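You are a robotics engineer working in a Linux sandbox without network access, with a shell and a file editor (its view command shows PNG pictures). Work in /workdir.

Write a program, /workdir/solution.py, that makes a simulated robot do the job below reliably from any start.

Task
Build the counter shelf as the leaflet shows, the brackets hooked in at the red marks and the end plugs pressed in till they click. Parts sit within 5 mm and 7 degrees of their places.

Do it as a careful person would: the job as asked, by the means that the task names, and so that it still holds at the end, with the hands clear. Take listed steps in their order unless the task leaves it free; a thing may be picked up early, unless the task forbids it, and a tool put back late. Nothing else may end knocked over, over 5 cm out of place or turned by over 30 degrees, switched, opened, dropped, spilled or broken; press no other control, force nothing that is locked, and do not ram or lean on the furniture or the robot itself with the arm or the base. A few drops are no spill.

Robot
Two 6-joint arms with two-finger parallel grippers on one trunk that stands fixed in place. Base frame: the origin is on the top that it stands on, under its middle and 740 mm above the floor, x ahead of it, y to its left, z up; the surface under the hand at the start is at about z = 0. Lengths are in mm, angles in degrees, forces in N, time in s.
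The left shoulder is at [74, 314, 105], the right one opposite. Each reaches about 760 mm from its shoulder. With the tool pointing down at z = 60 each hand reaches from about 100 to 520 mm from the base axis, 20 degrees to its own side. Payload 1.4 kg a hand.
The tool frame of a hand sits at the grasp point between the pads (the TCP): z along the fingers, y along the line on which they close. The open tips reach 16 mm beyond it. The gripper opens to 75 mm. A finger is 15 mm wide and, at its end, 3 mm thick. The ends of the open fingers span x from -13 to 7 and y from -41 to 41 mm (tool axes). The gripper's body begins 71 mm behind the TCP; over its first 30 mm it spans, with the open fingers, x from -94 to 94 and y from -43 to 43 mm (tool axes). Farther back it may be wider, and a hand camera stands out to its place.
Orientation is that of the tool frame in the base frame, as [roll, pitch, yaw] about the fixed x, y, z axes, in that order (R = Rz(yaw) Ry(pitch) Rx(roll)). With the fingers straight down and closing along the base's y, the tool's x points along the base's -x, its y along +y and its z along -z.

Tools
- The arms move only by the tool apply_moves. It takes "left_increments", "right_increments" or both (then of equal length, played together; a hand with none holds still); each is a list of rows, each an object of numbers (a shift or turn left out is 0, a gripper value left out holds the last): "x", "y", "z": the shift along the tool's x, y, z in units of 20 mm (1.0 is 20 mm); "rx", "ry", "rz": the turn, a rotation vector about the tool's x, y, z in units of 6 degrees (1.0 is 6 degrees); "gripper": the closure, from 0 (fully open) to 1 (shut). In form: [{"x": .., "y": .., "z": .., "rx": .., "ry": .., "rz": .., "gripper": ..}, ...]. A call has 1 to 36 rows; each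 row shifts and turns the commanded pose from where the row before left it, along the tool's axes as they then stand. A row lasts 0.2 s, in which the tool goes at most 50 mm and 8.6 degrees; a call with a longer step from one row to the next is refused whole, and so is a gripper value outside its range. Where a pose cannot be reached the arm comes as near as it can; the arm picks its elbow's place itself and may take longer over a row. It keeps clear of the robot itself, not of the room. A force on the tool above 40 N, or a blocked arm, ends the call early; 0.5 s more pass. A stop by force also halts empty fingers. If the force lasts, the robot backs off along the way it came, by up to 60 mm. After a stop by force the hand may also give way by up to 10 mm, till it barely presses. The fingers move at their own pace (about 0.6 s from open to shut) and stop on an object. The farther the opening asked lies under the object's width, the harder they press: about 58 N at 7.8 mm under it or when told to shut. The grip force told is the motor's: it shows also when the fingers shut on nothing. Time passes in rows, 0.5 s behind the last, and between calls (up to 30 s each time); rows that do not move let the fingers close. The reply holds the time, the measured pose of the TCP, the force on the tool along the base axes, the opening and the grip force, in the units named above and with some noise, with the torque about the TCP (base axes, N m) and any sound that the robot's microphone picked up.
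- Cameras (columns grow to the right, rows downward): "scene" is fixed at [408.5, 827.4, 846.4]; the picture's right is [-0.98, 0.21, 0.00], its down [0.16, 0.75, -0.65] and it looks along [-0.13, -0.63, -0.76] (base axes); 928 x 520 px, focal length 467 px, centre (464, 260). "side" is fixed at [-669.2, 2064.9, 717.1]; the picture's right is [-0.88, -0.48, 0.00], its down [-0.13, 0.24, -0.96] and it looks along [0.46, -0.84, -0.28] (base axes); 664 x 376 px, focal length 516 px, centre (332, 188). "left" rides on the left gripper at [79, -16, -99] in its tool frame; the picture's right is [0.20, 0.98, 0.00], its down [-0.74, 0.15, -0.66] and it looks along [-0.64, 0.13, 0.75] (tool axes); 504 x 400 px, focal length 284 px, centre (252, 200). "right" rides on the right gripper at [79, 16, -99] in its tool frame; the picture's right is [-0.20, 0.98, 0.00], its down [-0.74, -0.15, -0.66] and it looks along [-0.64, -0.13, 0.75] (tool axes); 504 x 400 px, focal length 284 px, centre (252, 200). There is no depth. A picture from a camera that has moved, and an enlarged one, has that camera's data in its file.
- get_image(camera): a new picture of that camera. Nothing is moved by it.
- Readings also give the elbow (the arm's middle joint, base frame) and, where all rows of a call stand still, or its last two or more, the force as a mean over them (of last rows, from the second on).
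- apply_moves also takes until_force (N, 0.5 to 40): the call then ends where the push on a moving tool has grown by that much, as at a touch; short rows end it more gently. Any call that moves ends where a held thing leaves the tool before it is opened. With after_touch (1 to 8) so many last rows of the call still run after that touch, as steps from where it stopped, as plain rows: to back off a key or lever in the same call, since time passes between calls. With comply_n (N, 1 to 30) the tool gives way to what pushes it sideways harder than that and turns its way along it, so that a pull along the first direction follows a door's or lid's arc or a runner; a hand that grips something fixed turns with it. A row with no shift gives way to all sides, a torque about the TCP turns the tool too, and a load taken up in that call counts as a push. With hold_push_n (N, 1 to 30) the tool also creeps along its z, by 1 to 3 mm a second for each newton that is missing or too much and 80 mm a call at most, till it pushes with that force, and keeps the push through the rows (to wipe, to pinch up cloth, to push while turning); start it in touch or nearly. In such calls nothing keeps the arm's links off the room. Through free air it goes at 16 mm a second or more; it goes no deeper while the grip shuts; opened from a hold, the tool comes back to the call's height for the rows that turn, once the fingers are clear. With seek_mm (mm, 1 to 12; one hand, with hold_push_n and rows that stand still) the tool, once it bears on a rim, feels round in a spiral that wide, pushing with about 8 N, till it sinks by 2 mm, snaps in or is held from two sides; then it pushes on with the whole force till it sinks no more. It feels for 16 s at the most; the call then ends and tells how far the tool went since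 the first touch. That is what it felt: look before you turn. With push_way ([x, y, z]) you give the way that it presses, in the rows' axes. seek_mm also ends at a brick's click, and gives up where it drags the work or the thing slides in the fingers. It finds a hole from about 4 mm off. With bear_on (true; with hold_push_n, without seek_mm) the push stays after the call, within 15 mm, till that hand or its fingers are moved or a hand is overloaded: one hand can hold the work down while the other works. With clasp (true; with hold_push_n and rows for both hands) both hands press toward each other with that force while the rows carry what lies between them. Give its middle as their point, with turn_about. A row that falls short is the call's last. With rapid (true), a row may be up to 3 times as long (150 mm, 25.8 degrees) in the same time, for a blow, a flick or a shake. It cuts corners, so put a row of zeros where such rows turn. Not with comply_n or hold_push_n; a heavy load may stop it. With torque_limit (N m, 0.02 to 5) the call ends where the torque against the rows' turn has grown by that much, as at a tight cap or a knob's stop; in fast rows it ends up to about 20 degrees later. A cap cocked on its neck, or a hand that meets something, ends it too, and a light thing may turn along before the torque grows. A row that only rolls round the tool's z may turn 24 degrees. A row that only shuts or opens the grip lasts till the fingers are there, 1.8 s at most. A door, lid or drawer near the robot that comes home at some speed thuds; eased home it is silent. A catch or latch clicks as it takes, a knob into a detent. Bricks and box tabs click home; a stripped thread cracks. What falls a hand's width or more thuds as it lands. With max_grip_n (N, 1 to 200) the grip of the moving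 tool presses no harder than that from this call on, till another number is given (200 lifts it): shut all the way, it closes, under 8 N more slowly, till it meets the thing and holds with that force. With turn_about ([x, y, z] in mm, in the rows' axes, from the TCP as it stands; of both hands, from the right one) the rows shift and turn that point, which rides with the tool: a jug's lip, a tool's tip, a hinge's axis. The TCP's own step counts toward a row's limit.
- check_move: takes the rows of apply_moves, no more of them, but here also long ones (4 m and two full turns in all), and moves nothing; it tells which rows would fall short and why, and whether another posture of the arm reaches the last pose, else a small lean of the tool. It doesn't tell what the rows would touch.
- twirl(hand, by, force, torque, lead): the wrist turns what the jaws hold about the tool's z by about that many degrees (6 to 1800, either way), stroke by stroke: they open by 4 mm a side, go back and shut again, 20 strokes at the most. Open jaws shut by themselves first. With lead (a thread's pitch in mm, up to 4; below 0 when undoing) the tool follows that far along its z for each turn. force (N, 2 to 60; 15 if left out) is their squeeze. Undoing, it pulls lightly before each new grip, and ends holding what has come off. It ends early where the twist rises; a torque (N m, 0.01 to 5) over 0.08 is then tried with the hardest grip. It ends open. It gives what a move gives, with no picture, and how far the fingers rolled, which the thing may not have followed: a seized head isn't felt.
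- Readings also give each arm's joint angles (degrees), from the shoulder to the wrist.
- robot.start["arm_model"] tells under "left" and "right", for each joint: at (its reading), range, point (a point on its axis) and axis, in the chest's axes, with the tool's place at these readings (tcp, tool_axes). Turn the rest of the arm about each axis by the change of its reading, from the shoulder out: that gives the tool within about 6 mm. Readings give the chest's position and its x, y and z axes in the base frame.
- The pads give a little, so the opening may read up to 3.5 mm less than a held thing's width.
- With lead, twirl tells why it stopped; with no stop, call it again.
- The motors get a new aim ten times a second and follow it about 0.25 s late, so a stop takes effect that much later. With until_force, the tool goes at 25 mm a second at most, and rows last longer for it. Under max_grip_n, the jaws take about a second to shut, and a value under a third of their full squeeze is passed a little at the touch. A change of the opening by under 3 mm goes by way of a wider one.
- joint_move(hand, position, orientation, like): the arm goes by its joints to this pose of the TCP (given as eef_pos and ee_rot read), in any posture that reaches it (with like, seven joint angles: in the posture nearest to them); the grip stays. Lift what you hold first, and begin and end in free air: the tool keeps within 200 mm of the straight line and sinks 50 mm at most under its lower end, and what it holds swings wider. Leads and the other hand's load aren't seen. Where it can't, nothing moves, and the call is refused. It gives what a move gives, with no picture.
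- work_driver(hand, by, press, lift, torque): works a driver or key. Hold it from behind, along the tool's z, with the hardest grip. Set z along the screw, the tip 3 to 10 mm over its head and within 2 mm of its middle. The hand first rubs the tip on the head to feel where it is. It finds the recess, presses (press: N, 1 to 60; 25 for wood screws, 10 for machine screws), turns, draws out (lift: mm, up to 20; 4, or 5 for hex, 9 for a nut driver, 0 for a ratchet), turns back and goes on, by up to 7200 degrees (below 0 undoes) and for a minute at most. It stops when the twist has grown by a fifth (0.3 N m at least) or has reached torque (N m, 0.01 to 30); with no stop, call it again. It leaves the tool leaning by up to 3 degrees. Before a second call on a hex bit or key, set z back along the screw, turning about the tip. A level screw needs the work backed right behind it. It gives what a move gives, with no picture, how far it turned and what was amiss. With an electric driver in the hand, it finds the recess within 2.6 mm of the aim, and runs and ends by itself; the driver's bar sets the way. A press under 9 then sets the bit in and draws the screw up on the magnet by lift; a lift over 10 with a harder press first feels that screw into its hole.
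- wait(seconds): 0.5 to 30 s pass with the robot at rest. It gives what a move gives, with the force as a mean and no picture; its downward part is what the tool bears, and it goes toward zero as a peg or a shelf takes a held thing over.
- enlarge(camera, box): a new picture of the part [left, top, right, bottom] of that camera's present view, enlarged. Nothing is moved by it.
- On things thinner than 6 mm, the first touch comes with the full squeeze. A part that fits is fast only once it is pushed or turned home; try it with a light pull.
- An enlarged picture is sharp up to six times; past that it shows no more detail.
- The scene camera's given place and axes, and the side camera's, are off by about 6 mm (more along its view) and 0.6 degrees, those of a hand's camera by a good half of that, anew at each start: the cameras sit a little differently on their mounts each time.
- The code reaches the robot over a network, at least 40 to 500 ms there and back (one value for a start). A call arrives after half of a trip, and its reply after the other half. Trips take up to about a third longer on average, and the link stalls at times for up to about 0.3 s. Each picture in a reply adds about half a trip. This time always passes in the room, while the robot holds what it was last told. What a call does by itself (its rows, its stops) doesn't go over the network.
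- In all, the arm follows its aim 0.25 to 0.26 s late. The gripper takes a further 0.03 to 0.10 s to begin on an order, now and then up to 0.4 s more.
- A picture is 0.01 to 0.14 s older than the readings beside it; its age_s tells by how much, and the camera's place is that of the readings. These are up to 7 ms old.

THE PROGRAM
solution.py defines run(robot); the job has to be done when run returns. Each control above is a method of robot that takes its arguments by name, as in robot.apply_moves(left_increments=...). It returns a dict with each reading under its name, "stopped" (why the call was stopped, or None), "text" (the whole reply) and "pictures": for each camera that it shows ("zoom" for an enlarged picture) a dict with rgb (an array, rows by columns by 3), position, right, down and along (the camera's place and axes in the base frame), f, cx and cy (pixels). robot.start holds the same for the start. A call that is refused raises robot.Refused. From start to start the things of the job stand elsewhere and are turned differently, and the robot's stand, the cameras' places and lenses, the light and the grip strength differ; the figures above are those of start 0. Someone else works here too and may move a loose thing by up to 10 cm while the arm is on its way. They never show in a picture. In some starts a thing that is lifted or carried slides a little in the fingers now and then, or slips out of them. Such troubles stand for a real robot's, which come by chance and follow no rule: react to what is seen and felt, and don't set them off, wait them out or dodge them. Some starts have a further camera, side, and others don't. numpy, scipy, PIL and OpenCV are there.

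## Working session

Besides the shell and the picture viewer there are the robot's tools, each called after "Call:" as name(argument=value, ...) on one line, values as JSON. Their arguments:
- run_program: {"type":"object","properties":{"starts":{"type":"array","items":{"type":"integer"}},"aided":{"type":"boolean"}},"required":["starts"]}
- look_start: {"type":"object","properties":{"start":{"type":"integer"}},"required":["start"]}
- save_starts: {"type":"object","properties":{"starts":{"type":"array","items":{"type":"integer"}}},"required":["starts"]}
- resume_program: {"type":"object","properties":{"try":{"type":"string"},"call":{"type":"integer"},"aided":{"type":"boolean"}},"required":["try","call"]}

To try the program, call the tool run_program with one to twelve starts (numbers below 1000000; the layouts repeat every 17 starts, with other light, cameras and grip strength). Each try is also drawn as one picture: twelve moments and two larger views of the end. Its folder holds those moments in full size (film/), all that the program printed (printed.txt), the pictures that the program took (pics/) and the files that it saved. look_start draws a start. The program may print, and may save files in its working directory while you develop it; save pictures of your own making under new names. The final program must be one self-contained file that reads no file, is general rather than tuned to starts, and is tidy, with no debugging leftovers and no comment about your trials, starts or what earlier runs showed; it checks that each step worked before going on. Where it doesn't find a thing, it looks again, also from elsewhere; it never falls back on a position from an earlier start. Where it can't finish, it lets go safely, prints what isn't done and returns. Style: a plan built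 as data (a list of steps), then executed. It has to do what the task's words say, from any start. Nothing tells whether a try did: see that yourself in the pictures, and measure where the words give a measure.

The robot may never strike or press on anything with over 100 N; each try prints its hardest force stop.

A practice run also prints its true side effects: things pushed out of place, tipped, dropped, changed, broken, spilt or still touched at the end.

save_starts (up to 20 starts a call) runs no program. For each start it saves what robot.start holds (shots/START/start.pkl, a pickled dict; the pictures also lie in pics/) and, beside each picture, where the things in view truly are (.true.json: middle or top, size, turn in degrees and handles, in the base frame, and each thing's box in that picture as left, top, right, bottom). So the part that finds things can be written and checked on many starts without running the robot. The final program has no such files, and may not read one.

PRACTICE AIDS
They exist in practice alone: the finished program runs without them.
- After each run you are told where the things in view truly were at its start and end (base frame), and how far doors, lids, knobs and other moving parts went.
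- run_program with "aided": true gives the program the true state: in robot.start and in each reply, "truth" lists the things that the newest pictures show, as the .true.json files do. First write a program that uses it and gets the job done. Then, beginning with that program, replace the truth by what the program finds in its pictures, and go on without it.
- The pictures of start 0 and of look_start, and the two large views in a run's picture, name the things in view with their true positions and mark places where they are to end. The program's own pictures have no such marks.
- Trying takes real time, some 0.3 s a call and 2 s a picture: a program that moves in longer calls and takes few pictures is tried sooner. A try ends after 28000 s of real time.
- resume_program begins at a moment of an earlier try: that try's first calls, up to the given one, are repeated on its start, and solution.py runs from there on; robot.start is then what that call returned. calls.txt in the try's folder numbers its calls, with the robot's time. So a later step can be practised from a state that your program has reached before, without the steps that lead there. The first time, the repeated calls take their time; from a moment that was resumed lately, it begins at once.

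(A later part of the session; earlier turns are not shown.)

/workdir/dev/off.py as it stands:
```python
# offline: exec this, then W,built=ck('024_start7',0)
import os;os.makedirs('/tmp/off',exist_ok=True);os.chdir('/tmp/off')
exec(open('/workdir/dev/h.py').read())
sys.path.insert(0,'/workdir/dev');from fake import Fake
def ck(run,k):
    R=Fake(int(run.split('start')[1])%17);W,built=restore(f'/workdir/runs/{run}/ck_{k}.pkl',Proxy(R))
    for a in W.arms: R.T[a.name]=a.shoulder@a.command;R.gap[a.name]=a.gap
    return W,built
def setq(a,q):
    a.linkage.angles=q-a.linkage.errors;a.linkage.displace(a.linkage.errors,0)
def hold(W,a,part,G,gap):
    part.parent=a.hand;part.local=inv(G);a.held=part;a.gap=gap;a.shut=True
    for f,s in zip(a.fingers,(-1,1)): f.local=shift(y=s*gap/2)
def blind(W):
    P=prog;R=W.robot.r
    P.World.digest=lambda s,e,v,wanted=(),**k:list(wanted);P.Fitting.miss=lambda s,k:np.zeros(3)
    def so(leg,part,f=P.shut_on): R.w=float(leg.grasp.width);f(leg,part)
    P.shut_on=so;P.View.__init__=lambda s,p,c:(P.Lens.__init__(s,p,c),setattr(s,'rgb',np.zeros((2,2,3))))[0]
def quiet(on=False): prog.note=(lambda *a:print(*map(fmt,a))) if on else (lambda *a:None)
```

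```bash
cd /workdir; sed -n 165,335p src/g_xsurvey.py
```

```text
    middles = T[:, :3, :3] @ shape.centre + T[:, :3, 3]
    for shot in shots:
        pixels, depth = shot.view.project(middles)
        index = np.nonzero(shot.view.shows(pixels, -0.5 * shape.radius * shot.view.f / np.maximum(depth, 100)[:, None]))[0]
        for part in np.array_split(index, 1 + len(index) * count // 100000) if len(index) else ():
            more = shot.rate(shape, T[part], count, reach)
            shown[part], agreed[part] = shown[part] + more[0], agreed[part] + more[1]
    return (agreed - (0.2 + 0.014 * reach) * shown) / (shown + 0.4) ** 0.7


def distinct(shape, T, scores, apart, count, crowd):
    """The best poses that differ by some mm, with no more than a crowd of them in one spot."""
    order = np.argsort(-scores)[:12000]
    ends = np.vstack([shape.centre, shape.centre + np.diag(np.ptp(shape.corners, axis=0)) / 2])
    marks = (T[order, :3, :3] @ ends.T + T[order, :3, 3:]).transpose(2, 1, 0).astype(np.float32)
    room, kept = np.full(len(order), crowd), []
    while (room > 0).any() and len(kept) < count:
        kept.append((room > 0).argmax())
        away = abs(marks - marks[:, :, kept[-1], None]).max(1)
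        room -= (away[0] < 12 + 0.2 * shape.radius) + crowd * (away.max(0) <= apart)
    return order[kept]


@functools.cache
def likenesses(shape):
    """The turns of a shape that leave it looking much the same."""
    middle = shape.skin.mean(0)
    axes = np.linalg.eigh(np.cov(shape.skin.T))[1] if shape.radius > 30 else np.eye(3)
    size = np.ptp(shape.corners @ axes, axis=0)
    turns = [R for R in Rotation.create_group("O").as_matrix() if np.trace(R) < 2.9 and (abs(R) @ size / size).max() < 1.4]
    return np.array([pose(middle, axes @ R @ axes.T) @ shift(*-middle) for R in turns])


def search(shots, shape, T, reach, merit, wobble, spots=18):
    """The best placings of a shape and their scores. The most promising of many poses climb, from coarse to fine."""
    points, count, size = 36, 260, np.ptp(shape.corners, axis=0)
    T = T[distinct(shape, T, rating(shots, shape, T, points, reach) + merit(T, reach), reach, count, count // spots)]
    while reach > 0.8:
        spread = 0.55 * reach * np.r_[1, 1, wobble, np.degrees(np.r_[wobble, wobble, 1] / shape.radius)]
        twists = spread * RANDOM.standard_normal((len(T), 7000 // count, 6))
        twists[:, :6], points, reach = 0, min(points + 12, 110), 0.75 * reach
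        twists[:, 1:6, :3] = RANDOM.normal(0, 0.12 * size.max(), (len(T), 5, 1)) * T[:, None, :3, size.argmax()]
        tries = spun(np.repeat(T, twists.shape[1], 0), twists.reshape(-1, 6), shape.centre)
        best = np.argsort(-rating(shots, shape, tries, points, reach).reshape(len(T), -1))[:, :4]
        mean = spun(T, np.take_along_axis(twists, best[..., None], 1).mean(1), shape.centre)
        T = np.stack([mean, tries[best[:, 0] + twists.shape[1] * np.arange(len(T))]], 1).reshape(-1, 4, 4)
        scores = rating(shots, shape, T, points, reach) + merit(T, reach)
        better = scores.reshape(-1, 2).argmax(1) + np.arange(0, len(T), 2)
        count = max(50, int(0.7 * count))
        best = better[distinct(shape, T[better], scores[better], reach, count, max(5, count // spots))]
        T, scores = T[best], scores[best]
        leaders = distinct(shape, T, scores, 1, 8, 1)
        if reach > 1.5 and wobble > 0.3:
            T = np.vstack([T, *(T[leaders[:2 + 20 // len(likenesses(shape))], None] @ likenesses(shape))])
    return T[leaders], scores[leaders]


class Survey:
    """Looks around with all cameras till every thing is found; lost ones are sought first where they last were."""

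    def __init__(self, world):
        self.world, self.lost, self.shots, self.hunches, self.checked = world, world.lost, [], [], []
        self.points = grid(range(60, 631, 30), range(-720, 781, 30), 20)
        self.covered, self.round = np.zeros(len(self.points)), 0

    def missing(self):
        return [kind for kind, stock in STOCK.items() if len(self.world.find(kind)) < stock.count]

    def likelihood(self, points, kinds):
        """How likely it is that a missing thing of these kinds lies at each of some points. A tray brings half the kit."""
        def around(middle, x, y):
            return np.exp(-0.5 * (((points - middle)[:, :2] / (x, y)) ** 4).sum(1))

        world = self.world
        zones = [np.array(STOCK[kind].zone)[:, :2] for kind in kinds if STOCK[kind].zone]
        value = 0.01 + sum(2 * around((*zone.mean(0), 0), *np.ptp(zone, axis=0) / 2.5) for zone in zones)
        trays = [b.middle for b in world.things if b.name in TRAYS]
        for tray in trays:
            own = collections.Counter(b.name for b in world.things if norm(b.origin - tray) <= norm(b.origin - trays).min())
            lacking = any(own[kind] < STOCK[kind].count / 2 for kind in kinds if not STOCK[kind].zone)
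            value += around(tray - (15, 0, 0), 260, 200) * (1 if lacking and not self.lost else 0.08)
        for b in [b for b in self.lost if b.name in kinds]:
            value += around(b.middle, 110, 110) + 2 * around(b.middle if b.anchor is None else apply(b.anchor, b.centre), 110, 110)
        return value * (world.room.shape.depth(points) > 0 if world.find("leaflet") else 1)

    def worth(self):
        """What a look at each point of the table is worth now."""
        return self.likelihood(self.points, self.missing()) * (0.02 + np.exp(-1.5 * self.covered))

    def shoot(self, eye, spot=None, width=None):
        world = self.world
        view = world.view(eye, spot, width)
        for body in [b for b in world.things if b.name not in FIXTURES and b.parent is None]:
            world.belief.loosen(body, (0.35, 0.15))
        world.digest(eye, view, wide=True)
        if eye is not world:
            view.camera = Body(eye.name, parent=eye.camera)
            world.belief.loosen(view.camera, (0.1, 0.02))
            world.belief.attach(view.camera, None)
        self.covered += view.sight(self.points, screens(world.scenery(eye)))
        self.shots.append(Shot(view, [b for b in world.scenery(eye) if b not in world.things]))
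        alike = [shot for shot in self.shots if (shot.view.camera is world.camera) == (eye is world)]
        if len(alike) > (4 if eye is world else 11):
            self.discard(alike[0])

    def discard(self, shot):
        self.shots.remove(shot)
        if shot.view.camera is not self.world.camera:
            self.world.belief.forget(shot.view.camera)

    def look_from_afar(self):
        """Enlarges the part of the scene camera's view that is worth most."""
        world, points = self.world, self.points
        worth = self.worth() * (world.lens.sight(points, screens(world.scenery(world))) > 0)
        spot = max(points[np.argsort(-worth)[:200:4]], key=lambda point: worth @ (norm(points - point) < 220))
        self.shoot(world, spot, 400)

    def send_camera(self, points, worth):
        """Brings the camera of a free hand to where it sees most of some points. Gives that arm, or None."""
        choices = [c for arm in self.world.arms if not arm.held for c in self.world.lookouts(arm, points, worth)]
        choices = sorted((c for c in choices if c[0] > 0), key=lambda c: -c[0])
        return next((arm for _, arm, q in choices if self.world.send_to(arm, [q])), None)

    def look_from_near(self):
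        arm = self.send_camera(self.points, self.worth())
        if arm:
            self.shoot(arm)

    def check(self, middle):
        """Looks closely at a spot where a thing seems to lie."""
        world, points = self.world, middle + grid((-12, 12), (-12, 12), 12)
        self.checked.append(middle)
        arm = self.send_camera(points, np.ones(4))
        if arm:
            self.shoot(arm, middle, 250)
        if world.lens.sight(points, screens(world.scenery(world))).all():
            self.shoot(world, middle, 300)

    def verdict(self, body, shots):
        """How well the shots bear a thing out, with and without the edges of known things, and from how many places."""
        results = []
        for fresh in (True, False):
            outlines = [Outline(shot.view, body, screens(self.world.things + shot.robot), fresh=fresh) for shot in shots]
            outlines = [o for o in outlines if o.weight.sum() > 2]
            for outline in outlines:
                outline.collect(5)
            outlines = sorted(outlines, key=lambda o: support([o]))[len(outlines) // 4:]
            results.append((support(outlines), len({tuple(o.view.camera.pose[:3, 3] // 30) for o in outlines if support([o]) > 0.45})))
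        return min(results)

    def levels(self, points):
        """The height of the surface that bears a thing at each of some points."""
        heights = np.zeros(len(points))
        for body in self.world.things:
            corners = apply(body.pose, body.shape.pieces[0][0])
            if np.ptp(corners[:, 2]) < 25 and body.shape.radius > 150 and body.name != "upright":
                top = corners[:, 2].max()
                inside = (solids([body])[0] @ (np.c_[points[:, :2], points[:, :2] * 0] + (0, 0, top - 4, 1)).T).max(0) < 0
                heights[inside & ((top < 25) | (RANDOM.random(len(points)) < 0.4))] = top
        return heights

    def tinted(self, points, colour):
        """How far the shots agree that points have a colour."""
        tint = shown = 0
        for shot in self.shots:
            value, shows = shot.tint(points, colour)
            tint, shown = tint + value * shows, shown + shows
        return (tint + 0.1) / (shown + 0.5)

    def bareness(self, points):
        """How far some points have bare wood around them, from 0 to 1."""
```

```bash
cd /workdir; cat src/i_skills.py
```

```text
# ---------------------------------------------------------------------------
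# Handling the parts
# ---------------------------------------------------------------------------

def note(*words):
    pass


def park(arm):
    if arm.sweep(arm.q, arm.rest) > 40:
        arm.go(arm.rest)


def approach(arm, T):
    """Moves coarsely to near a pose; the other arm makes way if it must."""
    goal = arm.posture(arm.stand_off(T))
    if not arm.other.shut and arm.room(goal, solids(arm.other.bodies), load=arm.load(), enough=70)[0] < 65:
        park(arm.other)
        goal = arm.posture(arm.stand_off(T))
    try:
        arm.go(goal)
    except Failed:
        if arm.other.shut or arm.other.sweep(arm.other.q, arm.other.rest) < 40:
            raise
        park(arm.other)
        arm.go(goal)


def reach_for(leg, part):
    """Brings the open fingers round a part, by sight."""
    arm, world = leg.arm, leg.arm.world
    arm.set_gap(leg.grasp.width + leg.spare)
    approach(arm, part.pose @ leg.entry @ shift(z=-BACK))
    world.unsettle(part, 2)
    for attempt in range(3):
        if part not in world.look(arm, [part]):
            world.errors.append(part)
            raise Lost(part)
        miss = difference(part.pose @ leg.entry @ shift(z=8 - BACK), arm.hand.pose)
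        note("pre", miss)
        if attempt and norm(miss[:3]) < min(5, 0.28 * leg.spare):
            break
        arm.hover(part.pose @ leg.entry @ shift(z=8 - BACK), pace=4)
    for attempt in range(3):
        miss = arm.hover(part.pose @ leg.entry)
        note("at", miss)
        if norm(miss[:3]) < 2.2 + 0.5 * attempt:
            break


def rub(arm, T, way, force):
    """Sets the fingertips down at a pose and draws them along a way, bearing down."""
    push = np.array([0, 0, -force])
    note("low", arm.glide(T, push=push, pace=2, strength=2, fade=4), arm.force)
    try:
        arm.carrying = push + 0.4 * force * unit(way)
        note("rub", arm.glide(shift(*way) @ T, strength=1.5, fade=4), arm.force)
    finally:
        arm.carrying = np.zeros(3)


def drag(part, arm, tool, way):
    note("drag", arm.name, (part.pose @ tool)[:3, 2], part.middle, way)
    arm.pinch_air()
    approach(arm, shift(z=25) @ part.pose @ tool)
    arm.world.unsettle(part, 2)
    arm.world.look(arm, [part])
    arm.hover(shift(z=12) @ part.pose @ tool)
    rub(arm, part.pose @ tool, way, 4.0)
    part.pose = shift(*way) @ part.pose
    part.anchor = part.anchor if part.anchor is None else shift(*way / 2) @ part.anchor
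    arm.glide(arm.hand.pose @ shift(z=-BACK), pace=4, strength=2, fade=4)


def shut_on(leg, part):
    arm, grasp = leg.arm, leg.grasp
    if grasp.gape:
        rub(arm, shift(z=-3) @ part.pose @ leg.entry, 22 * (part.pose @ grasp.pose)[:3, 2], 1.5)
    elif grasp.rough:
        arm.set_gap(grasp.width + 9)
        note("low", arm.glide(part.pose @ leg.entry @ shift(z=6), push=(0, 0, -1.5), strength=2, fade=6), arm.force)
    arm.set_gap(0)
    note("gap", arm.gap, grasp.width)
    if not -4 - 4 * grasp.rough < arm.gap - grasp.width < 2.5 + 8 * grasp.rough:
        arm.set_gap(grasp.width + leg.spare)
        let_go(arm)
        arm.world.errors.append(part)
        raise Lost(part)


def grip(leg, part):
    """Takes hold of a part. It then lies flat between the pads, about where it was."""
    arm, grasp, belief = leg.arm, leg.grasp, leg.arm.world.belief
    shut_on(leg, part)
    off = np.eye(4) if grasp.gape else inv(part.pose @ leg.entry) @ arm.hand.pose
    belief.attach(part, arm.hand)
    part.local = inv(grasp.pose @ shift(off[0, 3], 0, off[2, 3]) @ turn(y=rotvec(off)[1]))
    spread = np.array((1.5, 0.2, 1.5, 0.3, 1.5, 0.3)) * (1 + norm(rotvec(inv(leg.entry) @ grasp.pose)) / 15)
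    belief.loosen(part, (3, 0.3, 4, 2, 4, 1) if grasp.gape else (3, 2, 3, 9, 5, 8) if grasp.rough else spread, arm.hand.pose, keep=0)
    arm.held, arm.rough = part, bool(grasp.rough)


def let_go(arm):
    arm.held = None
    if arm.shut:
        arm.set_gap(arm.gap + SPARE)
    for back in (BACK, BACK - 7, BACK - 14):
        with contextlib.suppress(Barred):
            note("back", back, arm.glide(arm.hand.pose @ shift(z=-back), pace=4, strength=2, fade=4))
            break


def check_hold(arm):
    """Sees how the part lies in the fingers now."""
    part, world = arm.held, arm.world
    world.unsettle(part, 3)
    before = part.local
    view = world.view(arm)
    world.digest(arm, view, [part])
    note("slid", difference(inv(before), inv(part.local)))
    if part.name in FLIPS and part.anchor is not None:
        T, lead = turned_over(part, FLIPS[part.name], [(view, screens([b for b in world.scenery(arm) if b is not part]))])
        if lead > 2:
            part.pose = part.pose @ T
            world.belief.loosen(part, (1, 0.5), keep=0)


def pick(leg, part):
    arm = leg.arm
    reach_for(leg, part)
    grip(leg, part)
    note("lift", arm.glide(shift(z=LIFT) @ arm.hand.pose, pace=4, strength=2.2, fade=4))
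    check_hold(arm)


def put_down(arm, T):
    part, belief = arm.held, arm.world.belief
    approach(arm, shift(z=15) @ T @ inv(part.local))
    check_hold(arm)
    arm.hover(shift(z=10) @ T @ inv(part.local))
    note("down", arm.glide(shift(z=-2) @ T @ inv(part.local), push=(0, 0, -1), pace=2))
    belief.attach(part, None)
    part.pose = shift(*part.pose[:2, 3] - T[:2, 3]) @ T
    belief.loosen(part, (3, 3, 0.5, 0.5, 0.5, 3), upright_axes(part), keep=0)
    part.anchor = part.pose
    let_go(arm)
    arm.world.look(arm, [part])


def set_aside(arm):
    """Lays the part in a hand on a free spot of the table, as flat as the hand allows."""
    part, world, count = arm.held, arm.world, 4000
    lying = np.array(rests(part.name))[RANDOM.integers(part.name != "plug" and part.name != "board", len(rests(part.name)), count)]
    askew = RANDOM.standard_normal((count, 2)) * RANDOM.choice((0, 10, 40), (count, 1))
    x, y, yaw = RANDOM.uniform((130, -560, 0), (480, 660, 360), (count, 3)).T
    places = spun(spun(lying, np.column_stack([x, y, 0 * x, askew, 0 * x]), part.centre), np.outer(yaw, np.eye(6)[5]), part.centre)
    heights = RANDOM.choice((0, 0, 8, 20), count)
    places[:, 2, 3] = heights - (places[:, 2, :3] @ part.shape.corners.T).min(1)
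    room = clearance(shell(part.shape), places, solids([world.room] + [b for b in world.things if b is not part]), 40.0)
    holds = Grasp(places @ inv(part.local), np.full(count, arm.gap))
    easy = ease(arm, holds, lift_stations(np.eye(4)), world.blockers(arm, arm.other.bodies)) * (room > 15)
    easy *= world.beyond(moved(places, part.shape.corners[:, [0, 1, 2, 2]])).max(1) < 0
    if not easy.any():
        raise Failed(f"no room to put the {part.name} down")
    put_down(arm, places[np.where(easy > 0, 0.3 * easy + room / 80 - norm(askew) / 20 - heights / 10 - stretch(arm, holds.pose), -99).argmax()])


def hand_over(leg, part):
    taker, giver = leg.arm, leg.arm.other
    approach(giver, leg.at @ inv(part.local))
    check_hold(giver)
    note("offer", giver.hover(leg.at @ inv(part.local), pace=5, fade=6))
    reach_for(leg, part)
    grip(leg, part)
    giver.held = None
    taker.world.play({arm: arm.aim(arm.q)[None] for arm in (taker, giver)}, rapid=True)
    let_go(giver)
    check_hold(taker)
    park(giver)


def take(leg, part):
    """Does one leg of a journey. Gives whether the part then lies in the hand as planned."""
    note("leg", leg.arm.name, leg.grasp.pose[:3, 3], leg.grasp.pose[:3, 2], leg.grasp.pose[:3, 0], leg.grasp.width, leg.grasp.firmness, leg.spare, norm(rotvec(inv(leg.entry) @ leg.grasp.pose)))
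    if leg.rests:
        put_down(leg.arm.world.holder(part), leg.at)
    if leg.at is not None and not leg.rests:
        hand_over(leg, part)
    elif not leg.arm.held:
        pick(leg, part)
    off = difference(inv(part.local), leg.grasp.pose)
    return norm(off[:3]) < 5 and norm(off[3:]) < 4


def site(step, supports):
    """Where a step's part belongs, from the parts that bear it."""
    T = supports[0].pose
    if len(supports) == 2:
        U = supports[1].pose
        up = T[:3, 2] + U[:3, 2]
        along = unit(U[:3, 3] - T[:3, 3])
        T = frame((T[:3, 3] + U[:3, 3]) / 2, up - (up @ along) * along, np.cross(up, along))
    return T @ shift(*step.offset)


def bearer(supports):
    """The part that a fitted one goes along with."""
    return supports[0].chain()[0 if len(supports) == 1 else -1]


def is_seated(part, place):
    spec = PARTS[part.name]
    points = np.vstack([spec.keys, part.centre])
    return any(abs(apply(inv(place @ turn(z=angle)) @ part.pose, points) - points).max() < 4.8 for angle in spec.turns)


class Fitting:
    """Puts the part in a hand into its place, watched by all cameras that see it."""

    def __init__(self, arm, step, supports, place):
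        self.arm, self.world, self.part, self.step, self.supports = arm, arm.world, arm.held, step, supports
        self.spec, self.turn = PARTS[step.kind], turn(z=180 * ((inv(site(step, supports)) @ place)[0, 0] < 0))
        self.eyes = [arm, arm.world]

    def goal(self, stage):
        return site(self.step, self.supports) @ self.turn @ shift(*self.spec.way[stage][0]) if stage is not None \
            else site(self.step, self.supports) @ self.turn

    def tool(self, stage):
        return self.goal(stage) @ inv(self.part.local)

    def miss(self, stage):
        """How far the key points are from a stage of the way, along the part's axes."""
        return abs(apply(inv(self.goal(stage)) @ self.part.pose, self.spec.keys) - self.spec.keys).max(0)

    def spots(self):
        return apply(self.goal(None), self.step.spots)

    def look(self):
        bodies = [self.part, *self.supports]
        return [b for eye in self.eyes for b in self.world.look(eye, bodies, self.spots())]

    def doubt(self):
        """How unsure the key points are, each against the nearest part that is to bear it."""
        keys = self.spec.keys
        nearest = np.argmin([norm(apply(self.part.pose, keys) - b.middle) for b in self.supports], 0)
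        return np.max([self.world.belief.spreads(self.part, self.supports[k], keys[nearest == k]) for k in set(nearest)], 0)

    def call_watcher(self):
        """Brings the other hand's camera to where it sees most."""
        arm, watcher, world = self.arm, self.arm.other, self.world
        ghosts = [b for k in range(len(self.spec.way)) for b in arm.ghost(arm.posture(self.tool(k)))] if arm.held else []
        ghosts += arm.ghost(arm.posture(self.tool(None) @ shift(z=-BACK)), 75) if arm.held else []
        if world.send_to(watcher, world.vantages(watcher, self.spots(), [self.part, *self.supports], ghosts)):
            self.eyes = [watcher, arm, world]
        note("watcher", watcher in self.eyes)

    def line_up(self, offset):
        for attempt in range(7):
            self.arm.hover(self.goal(0) @ shift(*offset) @ inv(self.part.local), fade=10 if attempt < 3 else 16)
            if attempt < 2 or attempt % 2:
                self.look()
            miss = abs(apply(inv(self.goal(0) @ shift(*offset)) @ self.part.pose, self.spec.keys) - self.spec.keys).max(0)
            note("miss", miss, "doubt", self.doubt())
            if (miss < np.array(self.spec.slack) * (1 + 0.1 * attempt)).all():
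                return

    def back_out(self, stage):
        for back in range(stage - 1, -1, -1):
            self.arm.glide(self.tool(back), pace=2, strength=2.3, fade=5)

    def caught(self):
        return self.miss(None).max() < self.spec.caught

    def push_in(self):
        """Follows the way. Where it is held up, it comes back out and gives False."""
        for stage, (_, push, near) in list(enumerate(self.spec.way))[-1 if self.caught() else 1:]:
            with contextlib.suppress(Failed):
                self.arm.glide(self.tool(stage), push=self.goal(None)[:3, :3] @ push, pace=2, strength=2.3, fade=7)
            self.world.unsettle(self.part, 1)
            self.look()
            note("stage", stage, self.miss(stage), self.arm.force)
            if self.miss(stage).max() > near and not self.world.clicked and not self.caught():
                self.back_out(stage)
                return False
        return True

    def release(self):
        """Lets go, and gives whether the part then sits in its place."""
        world, part = self.world, self.part
        world.belief.attach(part, bearer(self.supports))
        held = part.local
        let_go(self.arm)
        for again in (False, True):
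            if again:
                self.call_watcher()
            part.local = held
            away = difference(part.pose, self.goal(None), part.centre)[:3]
            part.pose = blend(part.pose, self.goal(None), 0.5)
            world.belief.loosen(part, (1 + again, (1 + again) * 60 / (40 + part.shape.radius)), keep=0)
            world.belief.loosen(part, (0, 0, 0.4 * norm(away), 0, 0, 0))
            seen = self.look()
            note("final", self.miss(None), difference(part.pose, self.goal(None)), part in seen)
            if part in seen and is_seated(part, self.goal(None)):
                return True
        world.belief.attach(part, None)
        if part not in seen:
            raise Lost(part)
        return False

    def press(self):
        """Presses on the part's top with shut fingers, ever harder till it has clicked."""
        arm, world, up = self.arm, self.world, self.goal(None)[:3, 2]
        arm.pinch_air()
        tip = min(grid((-6, 6), 0, 15), key=lambda point: arm.hand.pose[:3, :3] @ point @ up)
        T = shift(*apply(self.part.pose, (0, 0, 14)) - apply(arm.hand.pose, tip)) @ arm.hand.pose
        arm.hover(shift(*9 * up) @ T)
        arm.glide(shift(*-2 * up) @ T, push=-2 * up, pace=2, strength=2, fade=4)
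        q, sideways = arm.q, np.zeros(3)
        for force in (6, 10, 14, 18, 22, 26):
            if force < 15 or not world.clicked:
                world.play({arm: np.linspace(joints(arm.command), arm.aim(q, -force * up - sideways) + arm.bias, 5)[1:]}, rapid=True)
                sideways += 0.5 * ((arm.force @ up) * up - arm.force)
                note("press", force, arm.force, world.clicked)
        world.play({arm: np.linspace(joints(arm.command), arm.aim(q), 8)[1:]}, rapid=True)
        arm.glide(shift(*9 * up) @ T @ shift(z=-20), pace=4, strength=2, fade=4)
        return world.clicked

    def prepare(self, attempt):
        """Lines the part up before its place, with more care at each attempt."""
        for body in [self.part, self.supports[0].chain()[-1]] if attempt else self.supports:
            self.world.unsettle(body, 0.7 + min(attempt, 2))
        self.look()
        note("first", self.miss(0), "doubt", self.doubt())
        if attempt or (self.doubt() > 0.4 * np.array(self.spec.slack)).any():
            self.call_watcher()
            self.look()
        self.line_up(RANDOM.standard_normal(3) * np.minimum(self.spec.slack, 1.5) * 0.25 * max(0, attempt - 1))

    def run(self):
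        arm, part = self.arm, self.part
        self.world.clicked = False
        approach(arm, self.tool(0))
        check_hold(arm)
        for attempt in range(4):
            if not self.caught():
                self.prepare(attempt)
            if self.push_in():
                again = Leg(arm, Grasp(inv(part.local), arm.gap + 0.5), inv(part.local))
                if self.release():
                    return
                reach_for(again, part)
                grip(again, part)
                if not self.caught():
                    self.back_out(len(self.spec.way))
        raise Failed(f"the {self.step.name} doesn't go in")
```

```bash
cd /workdir; cat src/k_plan.py src/c_parts.py
```

```text
# ---------------------------------------------------------------------------
# The plan
# ---------------------------------------------------------------------------

def in_the_way(world, part):
    """Whether a long part lies so close to another loose one that it had better go first."""
    others = [b for b in world.things if b.name in ("bracket", "board", "rail") and b.name != part.name and not world.is_built(b)]
    return part.name in ("board", "rail") and bool(others) and clearance(shell(part.shape), part.pose, solids(others), 30.0)[0] < 26


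def choose(world, step, place, built):
    """The best trip to a place for any of the loose parts."""
    world.set_wall()
    parts = [b for b in world.find(step.kind) if b not in built.values()]
    parts = sorted([b for b in parts if world.holder(b)] or parts, key=lambda b: norm(b.middle - place[:3, 3]) - 1000 * in_the_way(world, b))
    best = Trip(np.inf, np.inf, parts[RANDOM.integers(len(parts))])
    for margin in (11, 5, 0):
        if best.cost > ASIDE - 2:
            world.set_guard(margin)
            for part in parts:
                if best.cost > 1:
                    trip = Journey(world, part, place).best()
                    note(part.middle, trip.cost, trip.taking, [leg.arm.name for leg in trip.legs])
                    best = min(best, trip._replace(cost=trip.cost - 1.5 * in_the_way(world, part)), key=lambda t: t.cost)
    return best


def fetch(world, trip):
    """Gets a part into the hand that is to fit it, and gives whether it lies there as planned.

    A part that is hard to take is first drawn into the open, and one that can't be brought to its place is set aside.
    """
    part = trip.part
    drawing = trip.taking > 1.9 + 0.25 * world.setbacks and flat_side(part) and Drags(world, part).best(trip.taking - 0.7)
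    if drawing:
        drag(part, *drawing)
    if drawing or not trip.legs:
        raise Lost(part)
    for leg in trip.legs:
        world.mishaps.append(leg)
        planned = take(leg, part)
        world.mishaps.pop()
        if not planned:
            return False
    if trip.place is None:
        set_aside(leg.arm)
        raise Lost(part)
    return True


def fit_part(world, step, built):
    """Brings a part to its place and puts it in, unless one sits there already."""
    supports = [built[name] for name in step.on]
    place = site(step, supports)
    for part in world.find(step.kind):
        if not world.holder(part) and is_seated(part, place):
            world.belief.attach(part, bearer(supports))
            built[step.name] = part
            return
    trip = choose(world, step, place, built)
    if not fetch(world, trip):
        return
    leg = trip.legs[-1]
    world.mishaps.append(leg)
    fitting = Fitting(leg.arm, step, supports, trip.place)
    fitting.run()
    built[step.name] = trip.part
    if step.kind == "plug" and not any(fitting.press() for _ in range(3)):
        print(f"The {step.name} is in, but no click was heard.")
    for arm in (leg.arm.other, leg.arm):
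        park(arm)


# on: the steps whose parts bear this one; offset: its place from them; spots: what to watch, from its place
Step = collections.namedtuple("Step", "name action kind on offset spots", defaults=[(), None, None])
FOOT, HOOKS, STEM = grid(0, 0, 56), grid(0, -5, -15), grid(0, 0, 5)
ENDS, PEGS = grid((-SOCKET_X, SOCKET_X), -10, 5), grid((-PEG_X, PEG_X), 0, 4)
PLAN = [
    Step("plinth", set_plinth, "plinth"),
    Step("left upright", fit_part, "upright", ["plinth"], (-SOCKET_X, SOCKET_Y, PLINTH_TOP), FOOT),
    Step("right upright", fit_part, "upright", ["plinth"], (SOCKET_X, SOCKET_Y, PLINTH_TOP), FOOT),
    Step("lower left bracket", fit_part, "bracket", ["left upright"], (0, -10, 102), HOOKS),
    Step("lower right bracket", fit_part, "bracket", ["right upright"], (0, -10, 102), HOOKS),
    Step("lower board", fit_part, "board", ["lower left bracket", "lower right bracket"], (0, -50, 0), ENDS),
    Step("lower rail", fit_part, "rail", ["lower board"], (0, HOLE_Y, BOARD), PEGS),
    Step("upper left bracket", fit_part, "bracket", ["left upright"], (0, -10, 230), HOOKS),
    Step("upper right bracket", fit_part, "bracket", ["right upright"], (0, -10, 230), HOOKS),
    Step("upper board", fit_part, "board", ["upper left bracket", "upper right bracket"], (0, -50, 0), ENDS),
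    Step("upper rail", fit_part, "rail", ["upper board"], (0, HOLE_Y, BOARD), PEGS),
    Step("left plug", fit_part, "plug", ["left upright"], (0, 0, 280), STEM),
    Step("right plug", fit_part, "plug", ["right upright"], (0, 0, 280), STEM),
]
ATTEMPTS, SETBACKS = 30, 14


def get_ready(world):
    """Lifts the hands clear, and finds how their cameras sit."""
    for arm in world.arms:
        world.play({arm: arm.paced([arm.q, arm.posture(shift(z=45) @ arm.hand.pose)])})
        found = world.find_fingers(arm)
        park(arm)
        arm.realign()
        if not found:
            world.find_fingers(arm)


def recover(world, lost=(), clear=()):
    """After a mishap: puts down held parts of the kinds to clear and takes free hands away. Gives the parts to seek."""
    lost = list(lost)

    def attempt(action, *arguments):
        try:
            action(*arguments)
        except Failed:
            pass
        except Lost as loss:
            lost.extend(loss.args)

    attempt(lambda: world.call("wait", seconds=0.5))
    for arm in world.arms:
        if arm.held and arm.held.name in clear:
            lost.append(arm.held)
            attempt(set_aside, arm)
    for arm in world.arms:
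        if arm.shut and not arm.held:
            attempt(let_go, arm)
    lost = [b for b in world.things if b in lost and not world.holder(b) and not world.is_built(b)]
    for arm in world.arms * 2:
        if not arm.held:
            attempt(park, arm)
    fixtures = [b for b in world.things if b.name in FIXTURES[:3] and b not in lost]
    for eye in (world, *world.arms):
        attempt(world.look, eye, fixtures)
    for part in lost:
        if part in world.things:
            world.remove(part)
    world.lost += lost
    return lost


def do_step(world, step, built):
    """Tries a step till it is done. Gives whether it is."""
    lost, world.setbacks, world.mishaps = [], 0, []
    for attempt in range(ATTEMPTS):
        note("=====", step.name, attempt)
        try:
            if lost or all(b in built.values() for b in world.find(step.kind)):
                Survey(world).complete()
                lost = []
                for arm in world.arms:
                    park(arm)
            if all(b in built.values() for b in world.find(step.kind)):
                raise Failed(f"no {step.kind} is to be seen")
            step.action(world, step, built)
        except (Failed, Lost) as failure:
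            note("FAILED", failure)
            world.setbacks += 1
            lost = recover(world, failure.args if isinstance(failure, Lost) else (), ("upright", "rail", "plug") * (world.setbacks % 4 == 0))
        if step.name in built or world.setbacks == SETBACKS:
            break
    return step.name in built


def run(robot):
    world, built = World(robot), {}
    try:
        get_ready(world)
        all(do_step(world, step, built) for step in PLAN)
    except Failed as failure:
        print("Stopped:", failure)
    finally:
        recover(world, clear=PARTS)
        undone = [step.name for step in PLAN if step.name not in built]
        print("Not done: " + ", ".join(undone) + "." if undone else "The shelf is built.")
# ---------------------------------------------------------------------------
# The kit. In the finished shelf x runs along it, y to its back and z up
# ---------------------------------------------------------------------------

SOCKET_X, SOCKET_Y, PLINTH_TOP = 120.0, 55.0, 17.5
PEG_X, HOLE_Y, BOARD = 85.0, -38.0, 9.2


def plinth_shape():
    pieces, marks = [(box(170, 85, (0, PLINTH_TOP)), WOOD, 1)], []
    for x in (-SOCKET_X, SOCKET_X):
        socket = layers((18.5, 15.35, PLINTH_TOP), (18.5, 15.35, 66.1), (17.4, 14.25, 68.6))
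        pieces.append((socket + (x, SOCKET_Y, 0), GREY, 0))
        marks.append((patch(14.4, 11.4, (68.6, 68.6)) + (x, SOCKET_Y, 0), (0, 0, 1), None))
    return Shape(pieces, marks)


def upright_shape():
    """Its origin is the middle of its foot."""
    marks = [(patch(10.6, 7.6, (280, 280)), (0, 0, 1), None)]
    for s in (-1, 1):
        marks += [(patch((3.3 * s, 7.7 * s), (-10, -10), (z, z + 18)), (0, -1, 0), None) for z in range(62, 223, 32)]
        for z in (62, 190):
            marks += [(patch((8.1 * s, 13.1 * s), (-10, -10), (z, z + 50)), (0, -1, 0), RED),
                      (patch((13.1 * s, 13.1 * s), (-10, 4), (z, z + 50)), (s, 0, 0), RED)]
    return Shape([(layers((11.5, 8.5, 0), (13.1, 10, 3), (13.1, 10, 280)), GREY, 0)], marks)


def bracket_shape():
    """Its origin is the top of its heel."""
    pieces = [(prism((-6.8, 6.8), [(0, 0), (0, -48), (-12, -48), (-106, -14), (-106, 0)]), GREY, 0),
              (box(6.8, (-106, -100), (0, 6)), GREY, 0)]
    hook = [(3.7, -2), (8, -2), (9.5, -3.5), (9.5, -12.4), (8, -13.9), (5.2, -13.9), (3.7, -12.4)]
    for z, x in itertools.product((0, -32), ((4.2, 6.8), (-6.8, -4.2))):
        pieces += [(box(x, (0, 3.7), (z - 8, z - 2)), GREY, 0), (prism(x, hook) + (0, 0, z), GREY, 0)]
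    return Shape(pieces)


def board_shape():
    """Its origin is the middle of its underside."""
    pieces, marks = [(box(160, 48, (0, BOARD)), WOOD, 0.5)], []
    for s in (-1, 1):
        pieces.append((layers((4, (-28, 30), 0), (2, (-26, 28), -6)) + (106 * s, 0, 0), WOOD, 0))
        marks += [(ring(PEG_X * s, HOLE_Y, z, 4.2), (0, 0, z - 5), None) for z in (0, BOARD)]
    return Shape(pieces, marks)


def rail_shape():
    """Its origin is the middle of its underside."""
    pieces = [(box(120, 6, (0, 20)), GREEN, 1)]
    for x in (-PEG_X, PEG_X):
        pieces += [(np.vstack([ring(x, 0, 0, 3.2, 6), ring(x, 0, -4.5, 3.2, 6)]), GREEN, 0),
                   (np.vstack([ring(x, 0, -4.5, 3.2, 6), ring(x, 0, -8, 1.5, 6)]), GREEN, 0)]
    return Shape(pieces)


def plug_shape():
    """Its origin is the middle of its head's underside."""
    return Shape([(box(12.9, 9.9, (0, 14)), GREY, 1.5), (layers((9.5, 6.5, 0), (9.5, 6.5, -8), (8.3, 5.3, -10)), GREY, 0)])


def tray_shape(side):
    """Its y runs away from the robot; side is 1 for the left tray and -1 for the right one."""
    boxes = [box(110, 170, (0, 8))]
    for s in (-1, 1):
        boxes += [box((107 * s, 110 * s), 170, (8, 15)), box(107, (167 * s, 170 * s), (8, 15)),
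                  box((25 + 3.6 * s, 25 + 7.4 * s), (-80, 120), (8, 18)), box((-95, -61), (95 * s, 105 * s), (8, 18)),
                  box((78 + 5.5 * s, 78 + 9.3 * s), 60, (8, 30))]
        boxes += [box((-25 + 7.2 * s, -25 + 11 * s), (y - 53, y - 23), (8, 28)) for y in (0, 155)]
    boxes += [box((-34, -16), (y - 136, y - 124), (8, 41)) for y in (0, 155)]
    return Shape([(corners * (-side, 1, 1), GREY, 0.7) for corners in boxes])


def leaflet_shape():
    return Shape([(prism((-210, 210), [(-96.5, 0), (96.5, 0), (39, 265), (37, 265)]), GREY, 0)])


SHAPES = {"plinth": plinth_shape(), "upright": upright_shape(), "bracket": bracket_shape(), "board": board_shape(),
          "rail": rail_shape(), "plug": plug_shape(), "left tray": tray_shape(1), "right tray": tray_shape(-1),
          "leaflet": leaflet_shape()}


FLIPS = {"board": [shift(z=BOARD / 2) @ turn(x=x) @ turn(z=z) @ shift(z=-BOARD / 2) for x in (0, 180) for z in (0, 180)],
         "rail": [np.eye(4), shift(z=20) @ turn(x=180)]}
TRAYS = ("left tray", "right tray")
FIXTURES = ("plinth", *TRAYS, "leaflet")


def grid(*ranges):
    return np.array(list(itertools.product(*map(np.atleast_1d, ranges))), float)


# weight: N; grips: (axis to close along, width, points for the pads); flats: (way to close along, width, middle, height) for
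# pinching it where it lies flat; turns: about z, those that leave it the same; keys: the points that must line up, to
# within slack; way: its offsets from its place, from free air on, each with the push (N) at its end and how near to it
# the keys must come; caught: from this near to its place it would drag the shelf along if pulled out
Part = collections.namedtuple("Part", "weight grips flats turns keys slack way caught", defaults=[(), (0,), None, None, None, 0])
PARTS = {
    "plinth": Part(7, [(axis, width, grid((-SOCKET_X, SOCKET_X), SOCKET_Y, 52)) for axis, width in ((0, 37), (1, 30.7))]),
    "upright": Part(2.2, [(0, 26.2, grid(0, 0, range(80, 221, 20))), (1, 20, grid(0, 0, range(80, 221, 35)))], (), (0,),
                    grid((-13, 13), 0, (0, 30)), (1.5, 1.5, 7),
                    [((0, 0, 62), 0, 0), ((0, 0, 38), (0, 0, -0.5), 8), ((0, 0, 0), (0, 0, -4), 3.5)], 36),
    "bracket": Part(0.7, [(0, 13.6, grid(0, range(-96, -5, 10), (-6, -13))), (2, 48, grid((-7, 0, 7), (-7, -4), -24))],
                    [((0, 0.17, 0.98), 52.3 + 0.362 * y, (0, y, -26.2 - 0.181 * y), 13.6) for y in range(-90, -19, 10)], (0,),
                    grid(0, 9, (-8, -40)), (0.7, 3, 1.8),
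                    [((0, -15, 9), 0, 0), ((0, 0, 9), (0, 1, 0), 4), ((0, 0, 0), (0, 0.5, -4), 3)]),
    "board": Part(1.8, [(2, BOARD, np.vstack([grid(range(-75, 76, 25), (-34, -24, 24, 34), 4.6), grid((-145, 145), (-34, -15, 10), 4.6)]))],
                  [((0, 1, 0), 56, (x, 1, -3), 6) for x in (-106, 106)], (0,),
                  grid((-120, 120), (-48, 48), 0), (2.5, 3, 5),
                  [((0, -7, 17), 0, 0), ((0, 0, 15), (0, 1.3, 0), 7), ((0, 0, 0), (0, 1.2, -2.5), 3.8)]),
    "rail": Part(0.5, [(1, 12, grid(range(-60, 61, 20), 0, (12, 15))), (2, 20, grid(range(-50, 51, 25), (-7, 0, 7), 10))],
                 [((0, 0, 1), 20, (x, 0, 10), 12) for x in (-55, 0, 55)], (0, 180),
                 grid((-PEG_X, PEG_X), 0, -8), (1.3, 1.3, 3.5),
                 [((0, 0, 14), 0, 0), ((0, 0, 0), (0, 0, -3), 2.5)]),
    "plug": Part(0.1, [(0, 25.8, grid(0, (-3, 0, 3), (9, 12, 15))), (1, 19.8, grid((-4, 0, 4), 0, (9, 12, 15))),
                       (0, 19, grid(0, 0, -13)), (1, 13, grid(0, 0, -13))], (), (0, 180),
                 grid((-8, 8), 0, -10), (1.1, 1.1, 3),
                 [((0, 0, 15), 0, 0), ((0, 0, 2), (0, 0, -2), 4)]),
}
```

```bash
cd /workdir; cat dev/h.py; cat dev/drop.py; cat dev/t31.py
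```

```text
# dev harness: builds prog from src, logs to log.txt, saves overlays and checkpoints
import os
os.environ['OMP_NUM_THREADS']='1'
import sys,json,pickle,time,glob,traceback,types
prog=types.ModuleType('prog');sys.modules['prog']=prog
for _f in sorted(glob.glob('/workdir/src/[a-y]_*.py')): exec(compile(open(_f).read(),_f,'exec'),prog.__dict__)
globals().update({k:v for k,v in prog.__dict__.items() if not k.startswith('__')})
cv2.setNumThreads(1)
_l=open('/workdir/dev/lib.py').read();exec(_l[_l.index('np.set_print'):])
START=int(os.getcwd().split('start')[-1]) if 'start' in os.getcwd() else 0
LOG=open('log.txt','a',buffering=1);TXT=open('text.txt','a',buffering=1);TRU=open('truth.txt','a',buffering=1);ST=dict(calls=0,clock=0,pic=0,cpu=time.process_time())
def fmt(w):
    if isinstance(w,(float,np.floating)): return f'{w:.2f}'
    if isinstance(w,np.ndarray): return '['+' '.join(f'{v:.1f}' for v in w.ravel())+']'
    return str(w)
def note(*w): print(f"{ST['clock']:5.0f} c{ST['calls']}",*map(fmt,w),file=LOG)
prog.note=note
class Proxy:
    def __init__(s,r): s.r=r;s.start=r.start;s.Refused=r.Refused;s.last=r.start
    def __getattr__(s,n):
        def f(**k):
            if ST['clock']>ST.get('cap',2300): raise TimeoutError('cap')
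            ST['calls']+=1;r=getattr(s.r,n)(**k);ST['clock']=r.get('clock',ST['clock']);s.last=r
            print(ST['calls'],n,r['text'].replace('\n',' | '),file=TXT)
            if 'out of reach' in r['text'] or (n=='check_move' and 'short' in r['text'] and not globals().get('re')): note('REACH',n,[l[:200] for l in r['text'].split('\n') if 'reach' in l or 'short' in l])
            if 'truth' in r: print(ST['calls'],json.dumps([(t['name'],t.get('centre'),t.get('yaw'),t.get('tilt')) for t in r['truth']]),file=TRU)
            if r.get('stopped'): note('STOPPED',n,r['stopped'])
            for ln in r['text'].split('\n'):
                if any(w in ln.lower() for w in('click','thud','sound','crack')): note('SOUND',ln[:150])
            return r
        return f
_fit=Belief.fit;SEEN=[]
def fit(self,view,bodies,*a,**k):
    o=_fit(self,view,bodies,*a,**k);SEEN.extend(o);return o
Belief.fit=fit
def overlay(view,outl,tag=''):
    ST['pic']+=1;im=draw(view,outl);os.makedirs('o',exist_ok=True)
    cv2.imwrite(f"o/{ST['pic']:03}r.jpg",view.rgb[:,:,::-1].astype(np.uint8),[1,96]);pickle.dump(dict(f=view.f,c=view.centre,C=view.camera.pose,b=[(o.body.name,o.body.pose) for o in outl]),open(f"o/{ST['pic']:03}.pkl",'wb'))
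    cv2.putText(im,f"{ST['pic']} {view.camera.name} {tag}",(4,14),0,.5,(255,255,0),1);cv2.imwrite(f"o/{ST['pic']:03}.jpg",im[:,:,::-1],[1,90])
_dig=World.digest
def digest(self,eye,view,wanted=(),*a,**k):
    SEEN.clear();t=time.process_time();seen=_dig(self,eye,view,wanted,*a,**k);overlay(view,SEEN)
    note(f"  pic{ST['pic']}",view.camera.name,f'{time.process_time()-t:.1f}s',' '.join(f"{'*' if o.body in wanted else ''}{o.body.name[:3]}{support([o]):.1f}" for o in SEEN),*['MISS '+b.name for b in wanted if b not in seen])
    return seen
World.digest=digest
_play=World.play;REC=[]
def play(self,aims,**k):
    try: _play(self,aims,**k)
    finally:
        for a,x in aims.items():
            REC.append((ST['calls'],a.name,a.held and a.held.name,bool(k.get('rapid')),x[-1],a.motors,a.force,a.held and a.held.local))
            note('    mv',a.name[0],len(x),'lag',a.motors-x[-1],'F',a.force)
World.play=play
NAMED={**{('S',k):v for k,v in SHAPES.items()},**{('F',k):v for k,v in FINGERS.items()},('P',0):PALM};IDS={id(v):k for k,v in NAMED.items()}
def save(name,*state):
    class P(pickle.Pickler):
        def persistent_id(s,o): return ('R',0) if isinstance(o,Proxy) else IDS.get(id(o))
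    P(open(f'ck_{name}.pkl','wb')).dump((dict(ST),state));note('CHECKPOINT',name,'cpu',time.process_time()-ST['cpu'])
def restore(path,robot):
    class U(pickle.Unpickler):
        def persistent_load(s,k): return robot if k==('R',0) else NAMED[k]
    st,state=U(open(path,'rb')).load();st.pop('cpu');ST.update(st);return state
_step=prog.do_step
def do_step(W,step,built):
    save(PLAN.index(step),W,built);return _step(W,step,built)
prog.do_step=do_step
_rec=prog.recover
def recover(W,*a,**k):
    e=sys.exc_info()[1]
    if e: note('   why',type(e).__name__,[getattr(x,'name','') for x in e.args],[f.name for f in traceback.extract_tb(e.__traceback__)][1:])
    return _rec(W,*a,**k)
prog.recover=recover
def compare(W):
    tb=truth_bodies(json.load(open(f'/workdir/shots/truth{START%17}.json')));out=[]
    for b in W.things:
        o=min([t for t in tb if t.name==b.name] or [b],key=lambda t:norm(t.middle-b.middle))
        out.append(f"{b.name[:3]}{norm(o.middle-b.middle):.0f}/{min(norm(rotvec(inv(o.pose@turn(z=a))@b.pose)) for a in (PARTS[b.name].turns if b.name in PARTS else (0,))):.0f}")
    note('COMPARE',*out)
_comp=Survey.complete
def complete(S,*a,**k):
    t=time.process_time();first=not S.world.things;r=_comp(S,*a,**k);note('SURVEY rounds',S.round+1,'missing',S.missing(),'cpu',time.process_time()-t)
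    if first: compare(S.world)
    return r
Survey.complete=complete
def resume(robot,path):
    W,built=restore(path,robot)
    try: all(do_step(W,s,built) for s in PLAN if s.name not in built)
    finally: recover(W,clear=PARTS)
def main(robot): prog.run(robot)
def run(robot):
    try: main(Proxy(robot))
    except Exception: note(traceback.format_exc())
    import resource
    pickle.dump(REC,open('rec.pkl','wb'));note('END cpu',time.process_time()-ST['cpu'],'MB',resource.getrusage(0).ru_maxrss//1024)
# drop test: parts are let fall on their way, then found and fetched again
exec(open('/workdir/dev/h.py').read())
View.__getstate__=lambda s:{k:v for k,v in s.__dict__.items() if k not in('gx','gy','colour','distance')}
def _ss(s,d):
    c=d['claimed'];View.__init__(s,dict(rgb=d['rgb'],f=d['f'],cx=0,cy=0),d['camera']);s.__dict__.update(d)
View.__setstate__=_ss
TR={'t':{}}
def truth_now(W,kind):
    out=[]
    for e in ('scene','left','right'):
        out+=[(tuple(t['centre']),t['yaw'],t['tilt']) for t in W.robot.get_image(camera=e).get('truth',[]) if kind in t['name']]
    return sorted(set(out))
_find=Survey.find
def find(S,kind):
    if (S.round in(1,3) if S.lost else S.round in(2,5,9)) and ST.get('sv')!=ST['calls']: ST['sv']=ST['calls'];save(f"s{ST.get('drop',0)}_{ST['calls']}",S)
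    return _find(S,kind)
Survey.find=find
class Done(Exception): pass
def virtual(W,kind):
    y=np.mean([b.middle[1] for b in W.things if b.name in TRAYS]);T=level(321,y-np.clip(y,-45,45),0,-90);s=RANDOM.choice((-1,1));h=RANDOM.choice((128,0)) if kind!='board' else 128
    return T@{'bracket':shift(120*s,45,119.5+h),'board':shift(0,-5,119.5+h),'rail':shift(0,-43,128.7+h),'plug':shift(120*s,55,297.5),'upright':shift(120*s,55,90)}[kind]
def drop(W,arm,goal):
    part=arm.held;aims=arm.paced(arm.route(goal,22));k=max(2,int(len(aims)*RANDOM.uniform(.15,1)))
    W.play({arm:aims[:k]});arm.held=None;W.belief.attach(part,None);part.anchor=part.pose;note('DROP from',part.middle,part.pose[2,:3])
    W.call('apply_moves',**{arm.name+'_increments':[{'gripper':0.}]});arm.shut=False;ST['drop']=ST.get('drop',0)+1
    raise Lost(part)
def trial(W,kind,dropit):
    """get one part of a kind into a hold that suits a virtual place"""
    place=virtual(W,kind);state={'dropped':not dropit};t0=ST['clock']
    parts=W.find(kind);mine=min(parts,key=lambda b:norm(b.middle-b.origin)*0+(-1000*bool(W.holder(b))-500*bool(flat_side(b)) if not dropit else -1000*bool(W.holder(b))+RANDOM.random()))
    built={i:b for i,b in enumerate(parts) if b is not mine}
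    def action(W,step,built):
        trip=choose(W,step,place,built)
        if not state['dropped'] and trip.legs:
            leg=trip.legs[0]
            if not leg.arm.held: pick(leg,trip.part)
            arm=leg.arm;state['dropped']=True
            q=arm.posture(place@shift(*PARTS[kind].way[0][0])@turn(z=0)@inv(arm.held.local))
            if not arm.leeway(q)>2 or arm.sweep(q,arm.q)<150:
                for _ in range(300):
                    T=shift(*RANDOM.uniform((220,-350,130),(450,450,300))-arm.hand.pose[:3,3])@nudged(arm.hand.pose,np.r_[0,0,0,RANDOM.normal(0,30,3)],arm.hand.pose[:3,3]);q=arm.posture(T)
                    if arm.leeway(q)>5 and arm.room(q,W.blockers(arm),load=arm.load())[0]>24: break
            try: drop(W,arm,q)
            finally: ST['want']=kind
        if ST.pop('want',None) or W.setbacks: note('TRUTH',truth_now(W,kind),'belief',trip.part.middle,trip.part.pose[2,:3])
        if fetch(W,trip):
            arm=trip.legs[-1].arm;approach(arm,trip.place@shift(*PARTS[kind].way[0][0])@inv(arm.held.local));check_hold(arm);built['x']=trip.part
    note('#####',kind,'drop' if dropit else 'as it lies');save(f"t{ST['calls']}",W,built)
    ok=_step(W,Step('x',action,kind),built);note('RESULT',kind,ok,'setbacks',W.setbacks,'time',ST['clock']-t0)
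    if not ok: note('TRUTH',truth_now(W,kind))
    return ok
def tests(robot,seq):
    W=World(robot);get_ready(W);Survey(W).complete()
    for a in W.arms: park(a)
    for kind,dropit in seq:
        for a in W.arms:
            if a.held and (a.held.name!=kind or not dropit):
                lost=recover(W,clear=PARTS);note('aside',[b.name for b in lost]);Survey(W).complete()
                for b in W.arms: park(b)
        if W.find(kind): trial(W,kind,dropit)
# offline: first survey after each drop; usage t31.py run starts... 
exec(open('/workdir/dev/off.py').read())
import re
def _ss(s,d):
    View.__init__(s,dict(rgb=d['rgb'],f=d['f'],cx=0,cy=0),d['camera']);s.__dict__.update(d)
View.__setstate__=_ss;Body.anchor=None
def cases(run):
    L=open(f'/workdir/runs/{run}/log.txt').read().split('\n');out=[]
    for i,l in enumerate(L):
        if 'DROP from' in l:
            j=next((k for k in range(i,len(L)) if 'SURVEY' in L[k]),None);t=next((x for x in L[i:] if 'TRUTH' in x),None)
            if j and t: out+=[(re.search(r'CHECKPOINT (\S+)',x)[1],eval(re.search(r'TRUTH (\[.*?\]\)?\])( belief|$)',t.replace(')]',')]]'))[1][:-1])) for x in L[i:j] if 'CHECKPOINT s' in x]
    return out
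def load(run,k):
    (S,)=restore(f'/workdir/runs/{run}/ck_{k}.pkl',None);W=S.world
    if not hasattr(W,'lost'):
        W.lost=S.lost=list(S.lost);W.errors=[]
        for b in S.lost: b.anchor=b.pose
    return S,W
if __name__=='__main__':
  for s in sys.argv[2:]:
    run=f'{sys.argv[1]}_start{s.split(":")[0]}'
    for k,truth in cases(run):
        if ':' in s and not any(k.startswith(x) for x in s.split(':')[1:]): continue
        S,W=load(run,k);kind=S.lost[-1].name;a=S.lost[-1].middle;T=[]
        prog.note=lambda *w:T.append(w) if w[0]=='try' else None
        tr=min(truth,key=lambda t:norm(np.array(t[0])[:2]-a[:2])+1e3*any(norm(b.middle-t[0])<22 for b in W.find(kind)))
        t=time.process_time();n=len(W.find(kind));S.hunches=[];S.find(kind);T.sort(key=lambda w:-w[5])
        d=lambda w:f'{norm(w[2]-tr[0]):.0f}mm/t{np.degrees(np.arccos(w[3][2])):.0f}/{w[5]:.2f}/{w[6]}'
        print(s[:2],k,kind,'r',S.round,'true',tr[2],'|',*[d(w) for w in T[:3]],'| near',*[d(w) for w in T if norm(w[2]-tr[0])<22][:1],'FOUND' if len(W.find(kind))>n else '',f'{time.process_time()-t:.0f}s',flush=True)
```

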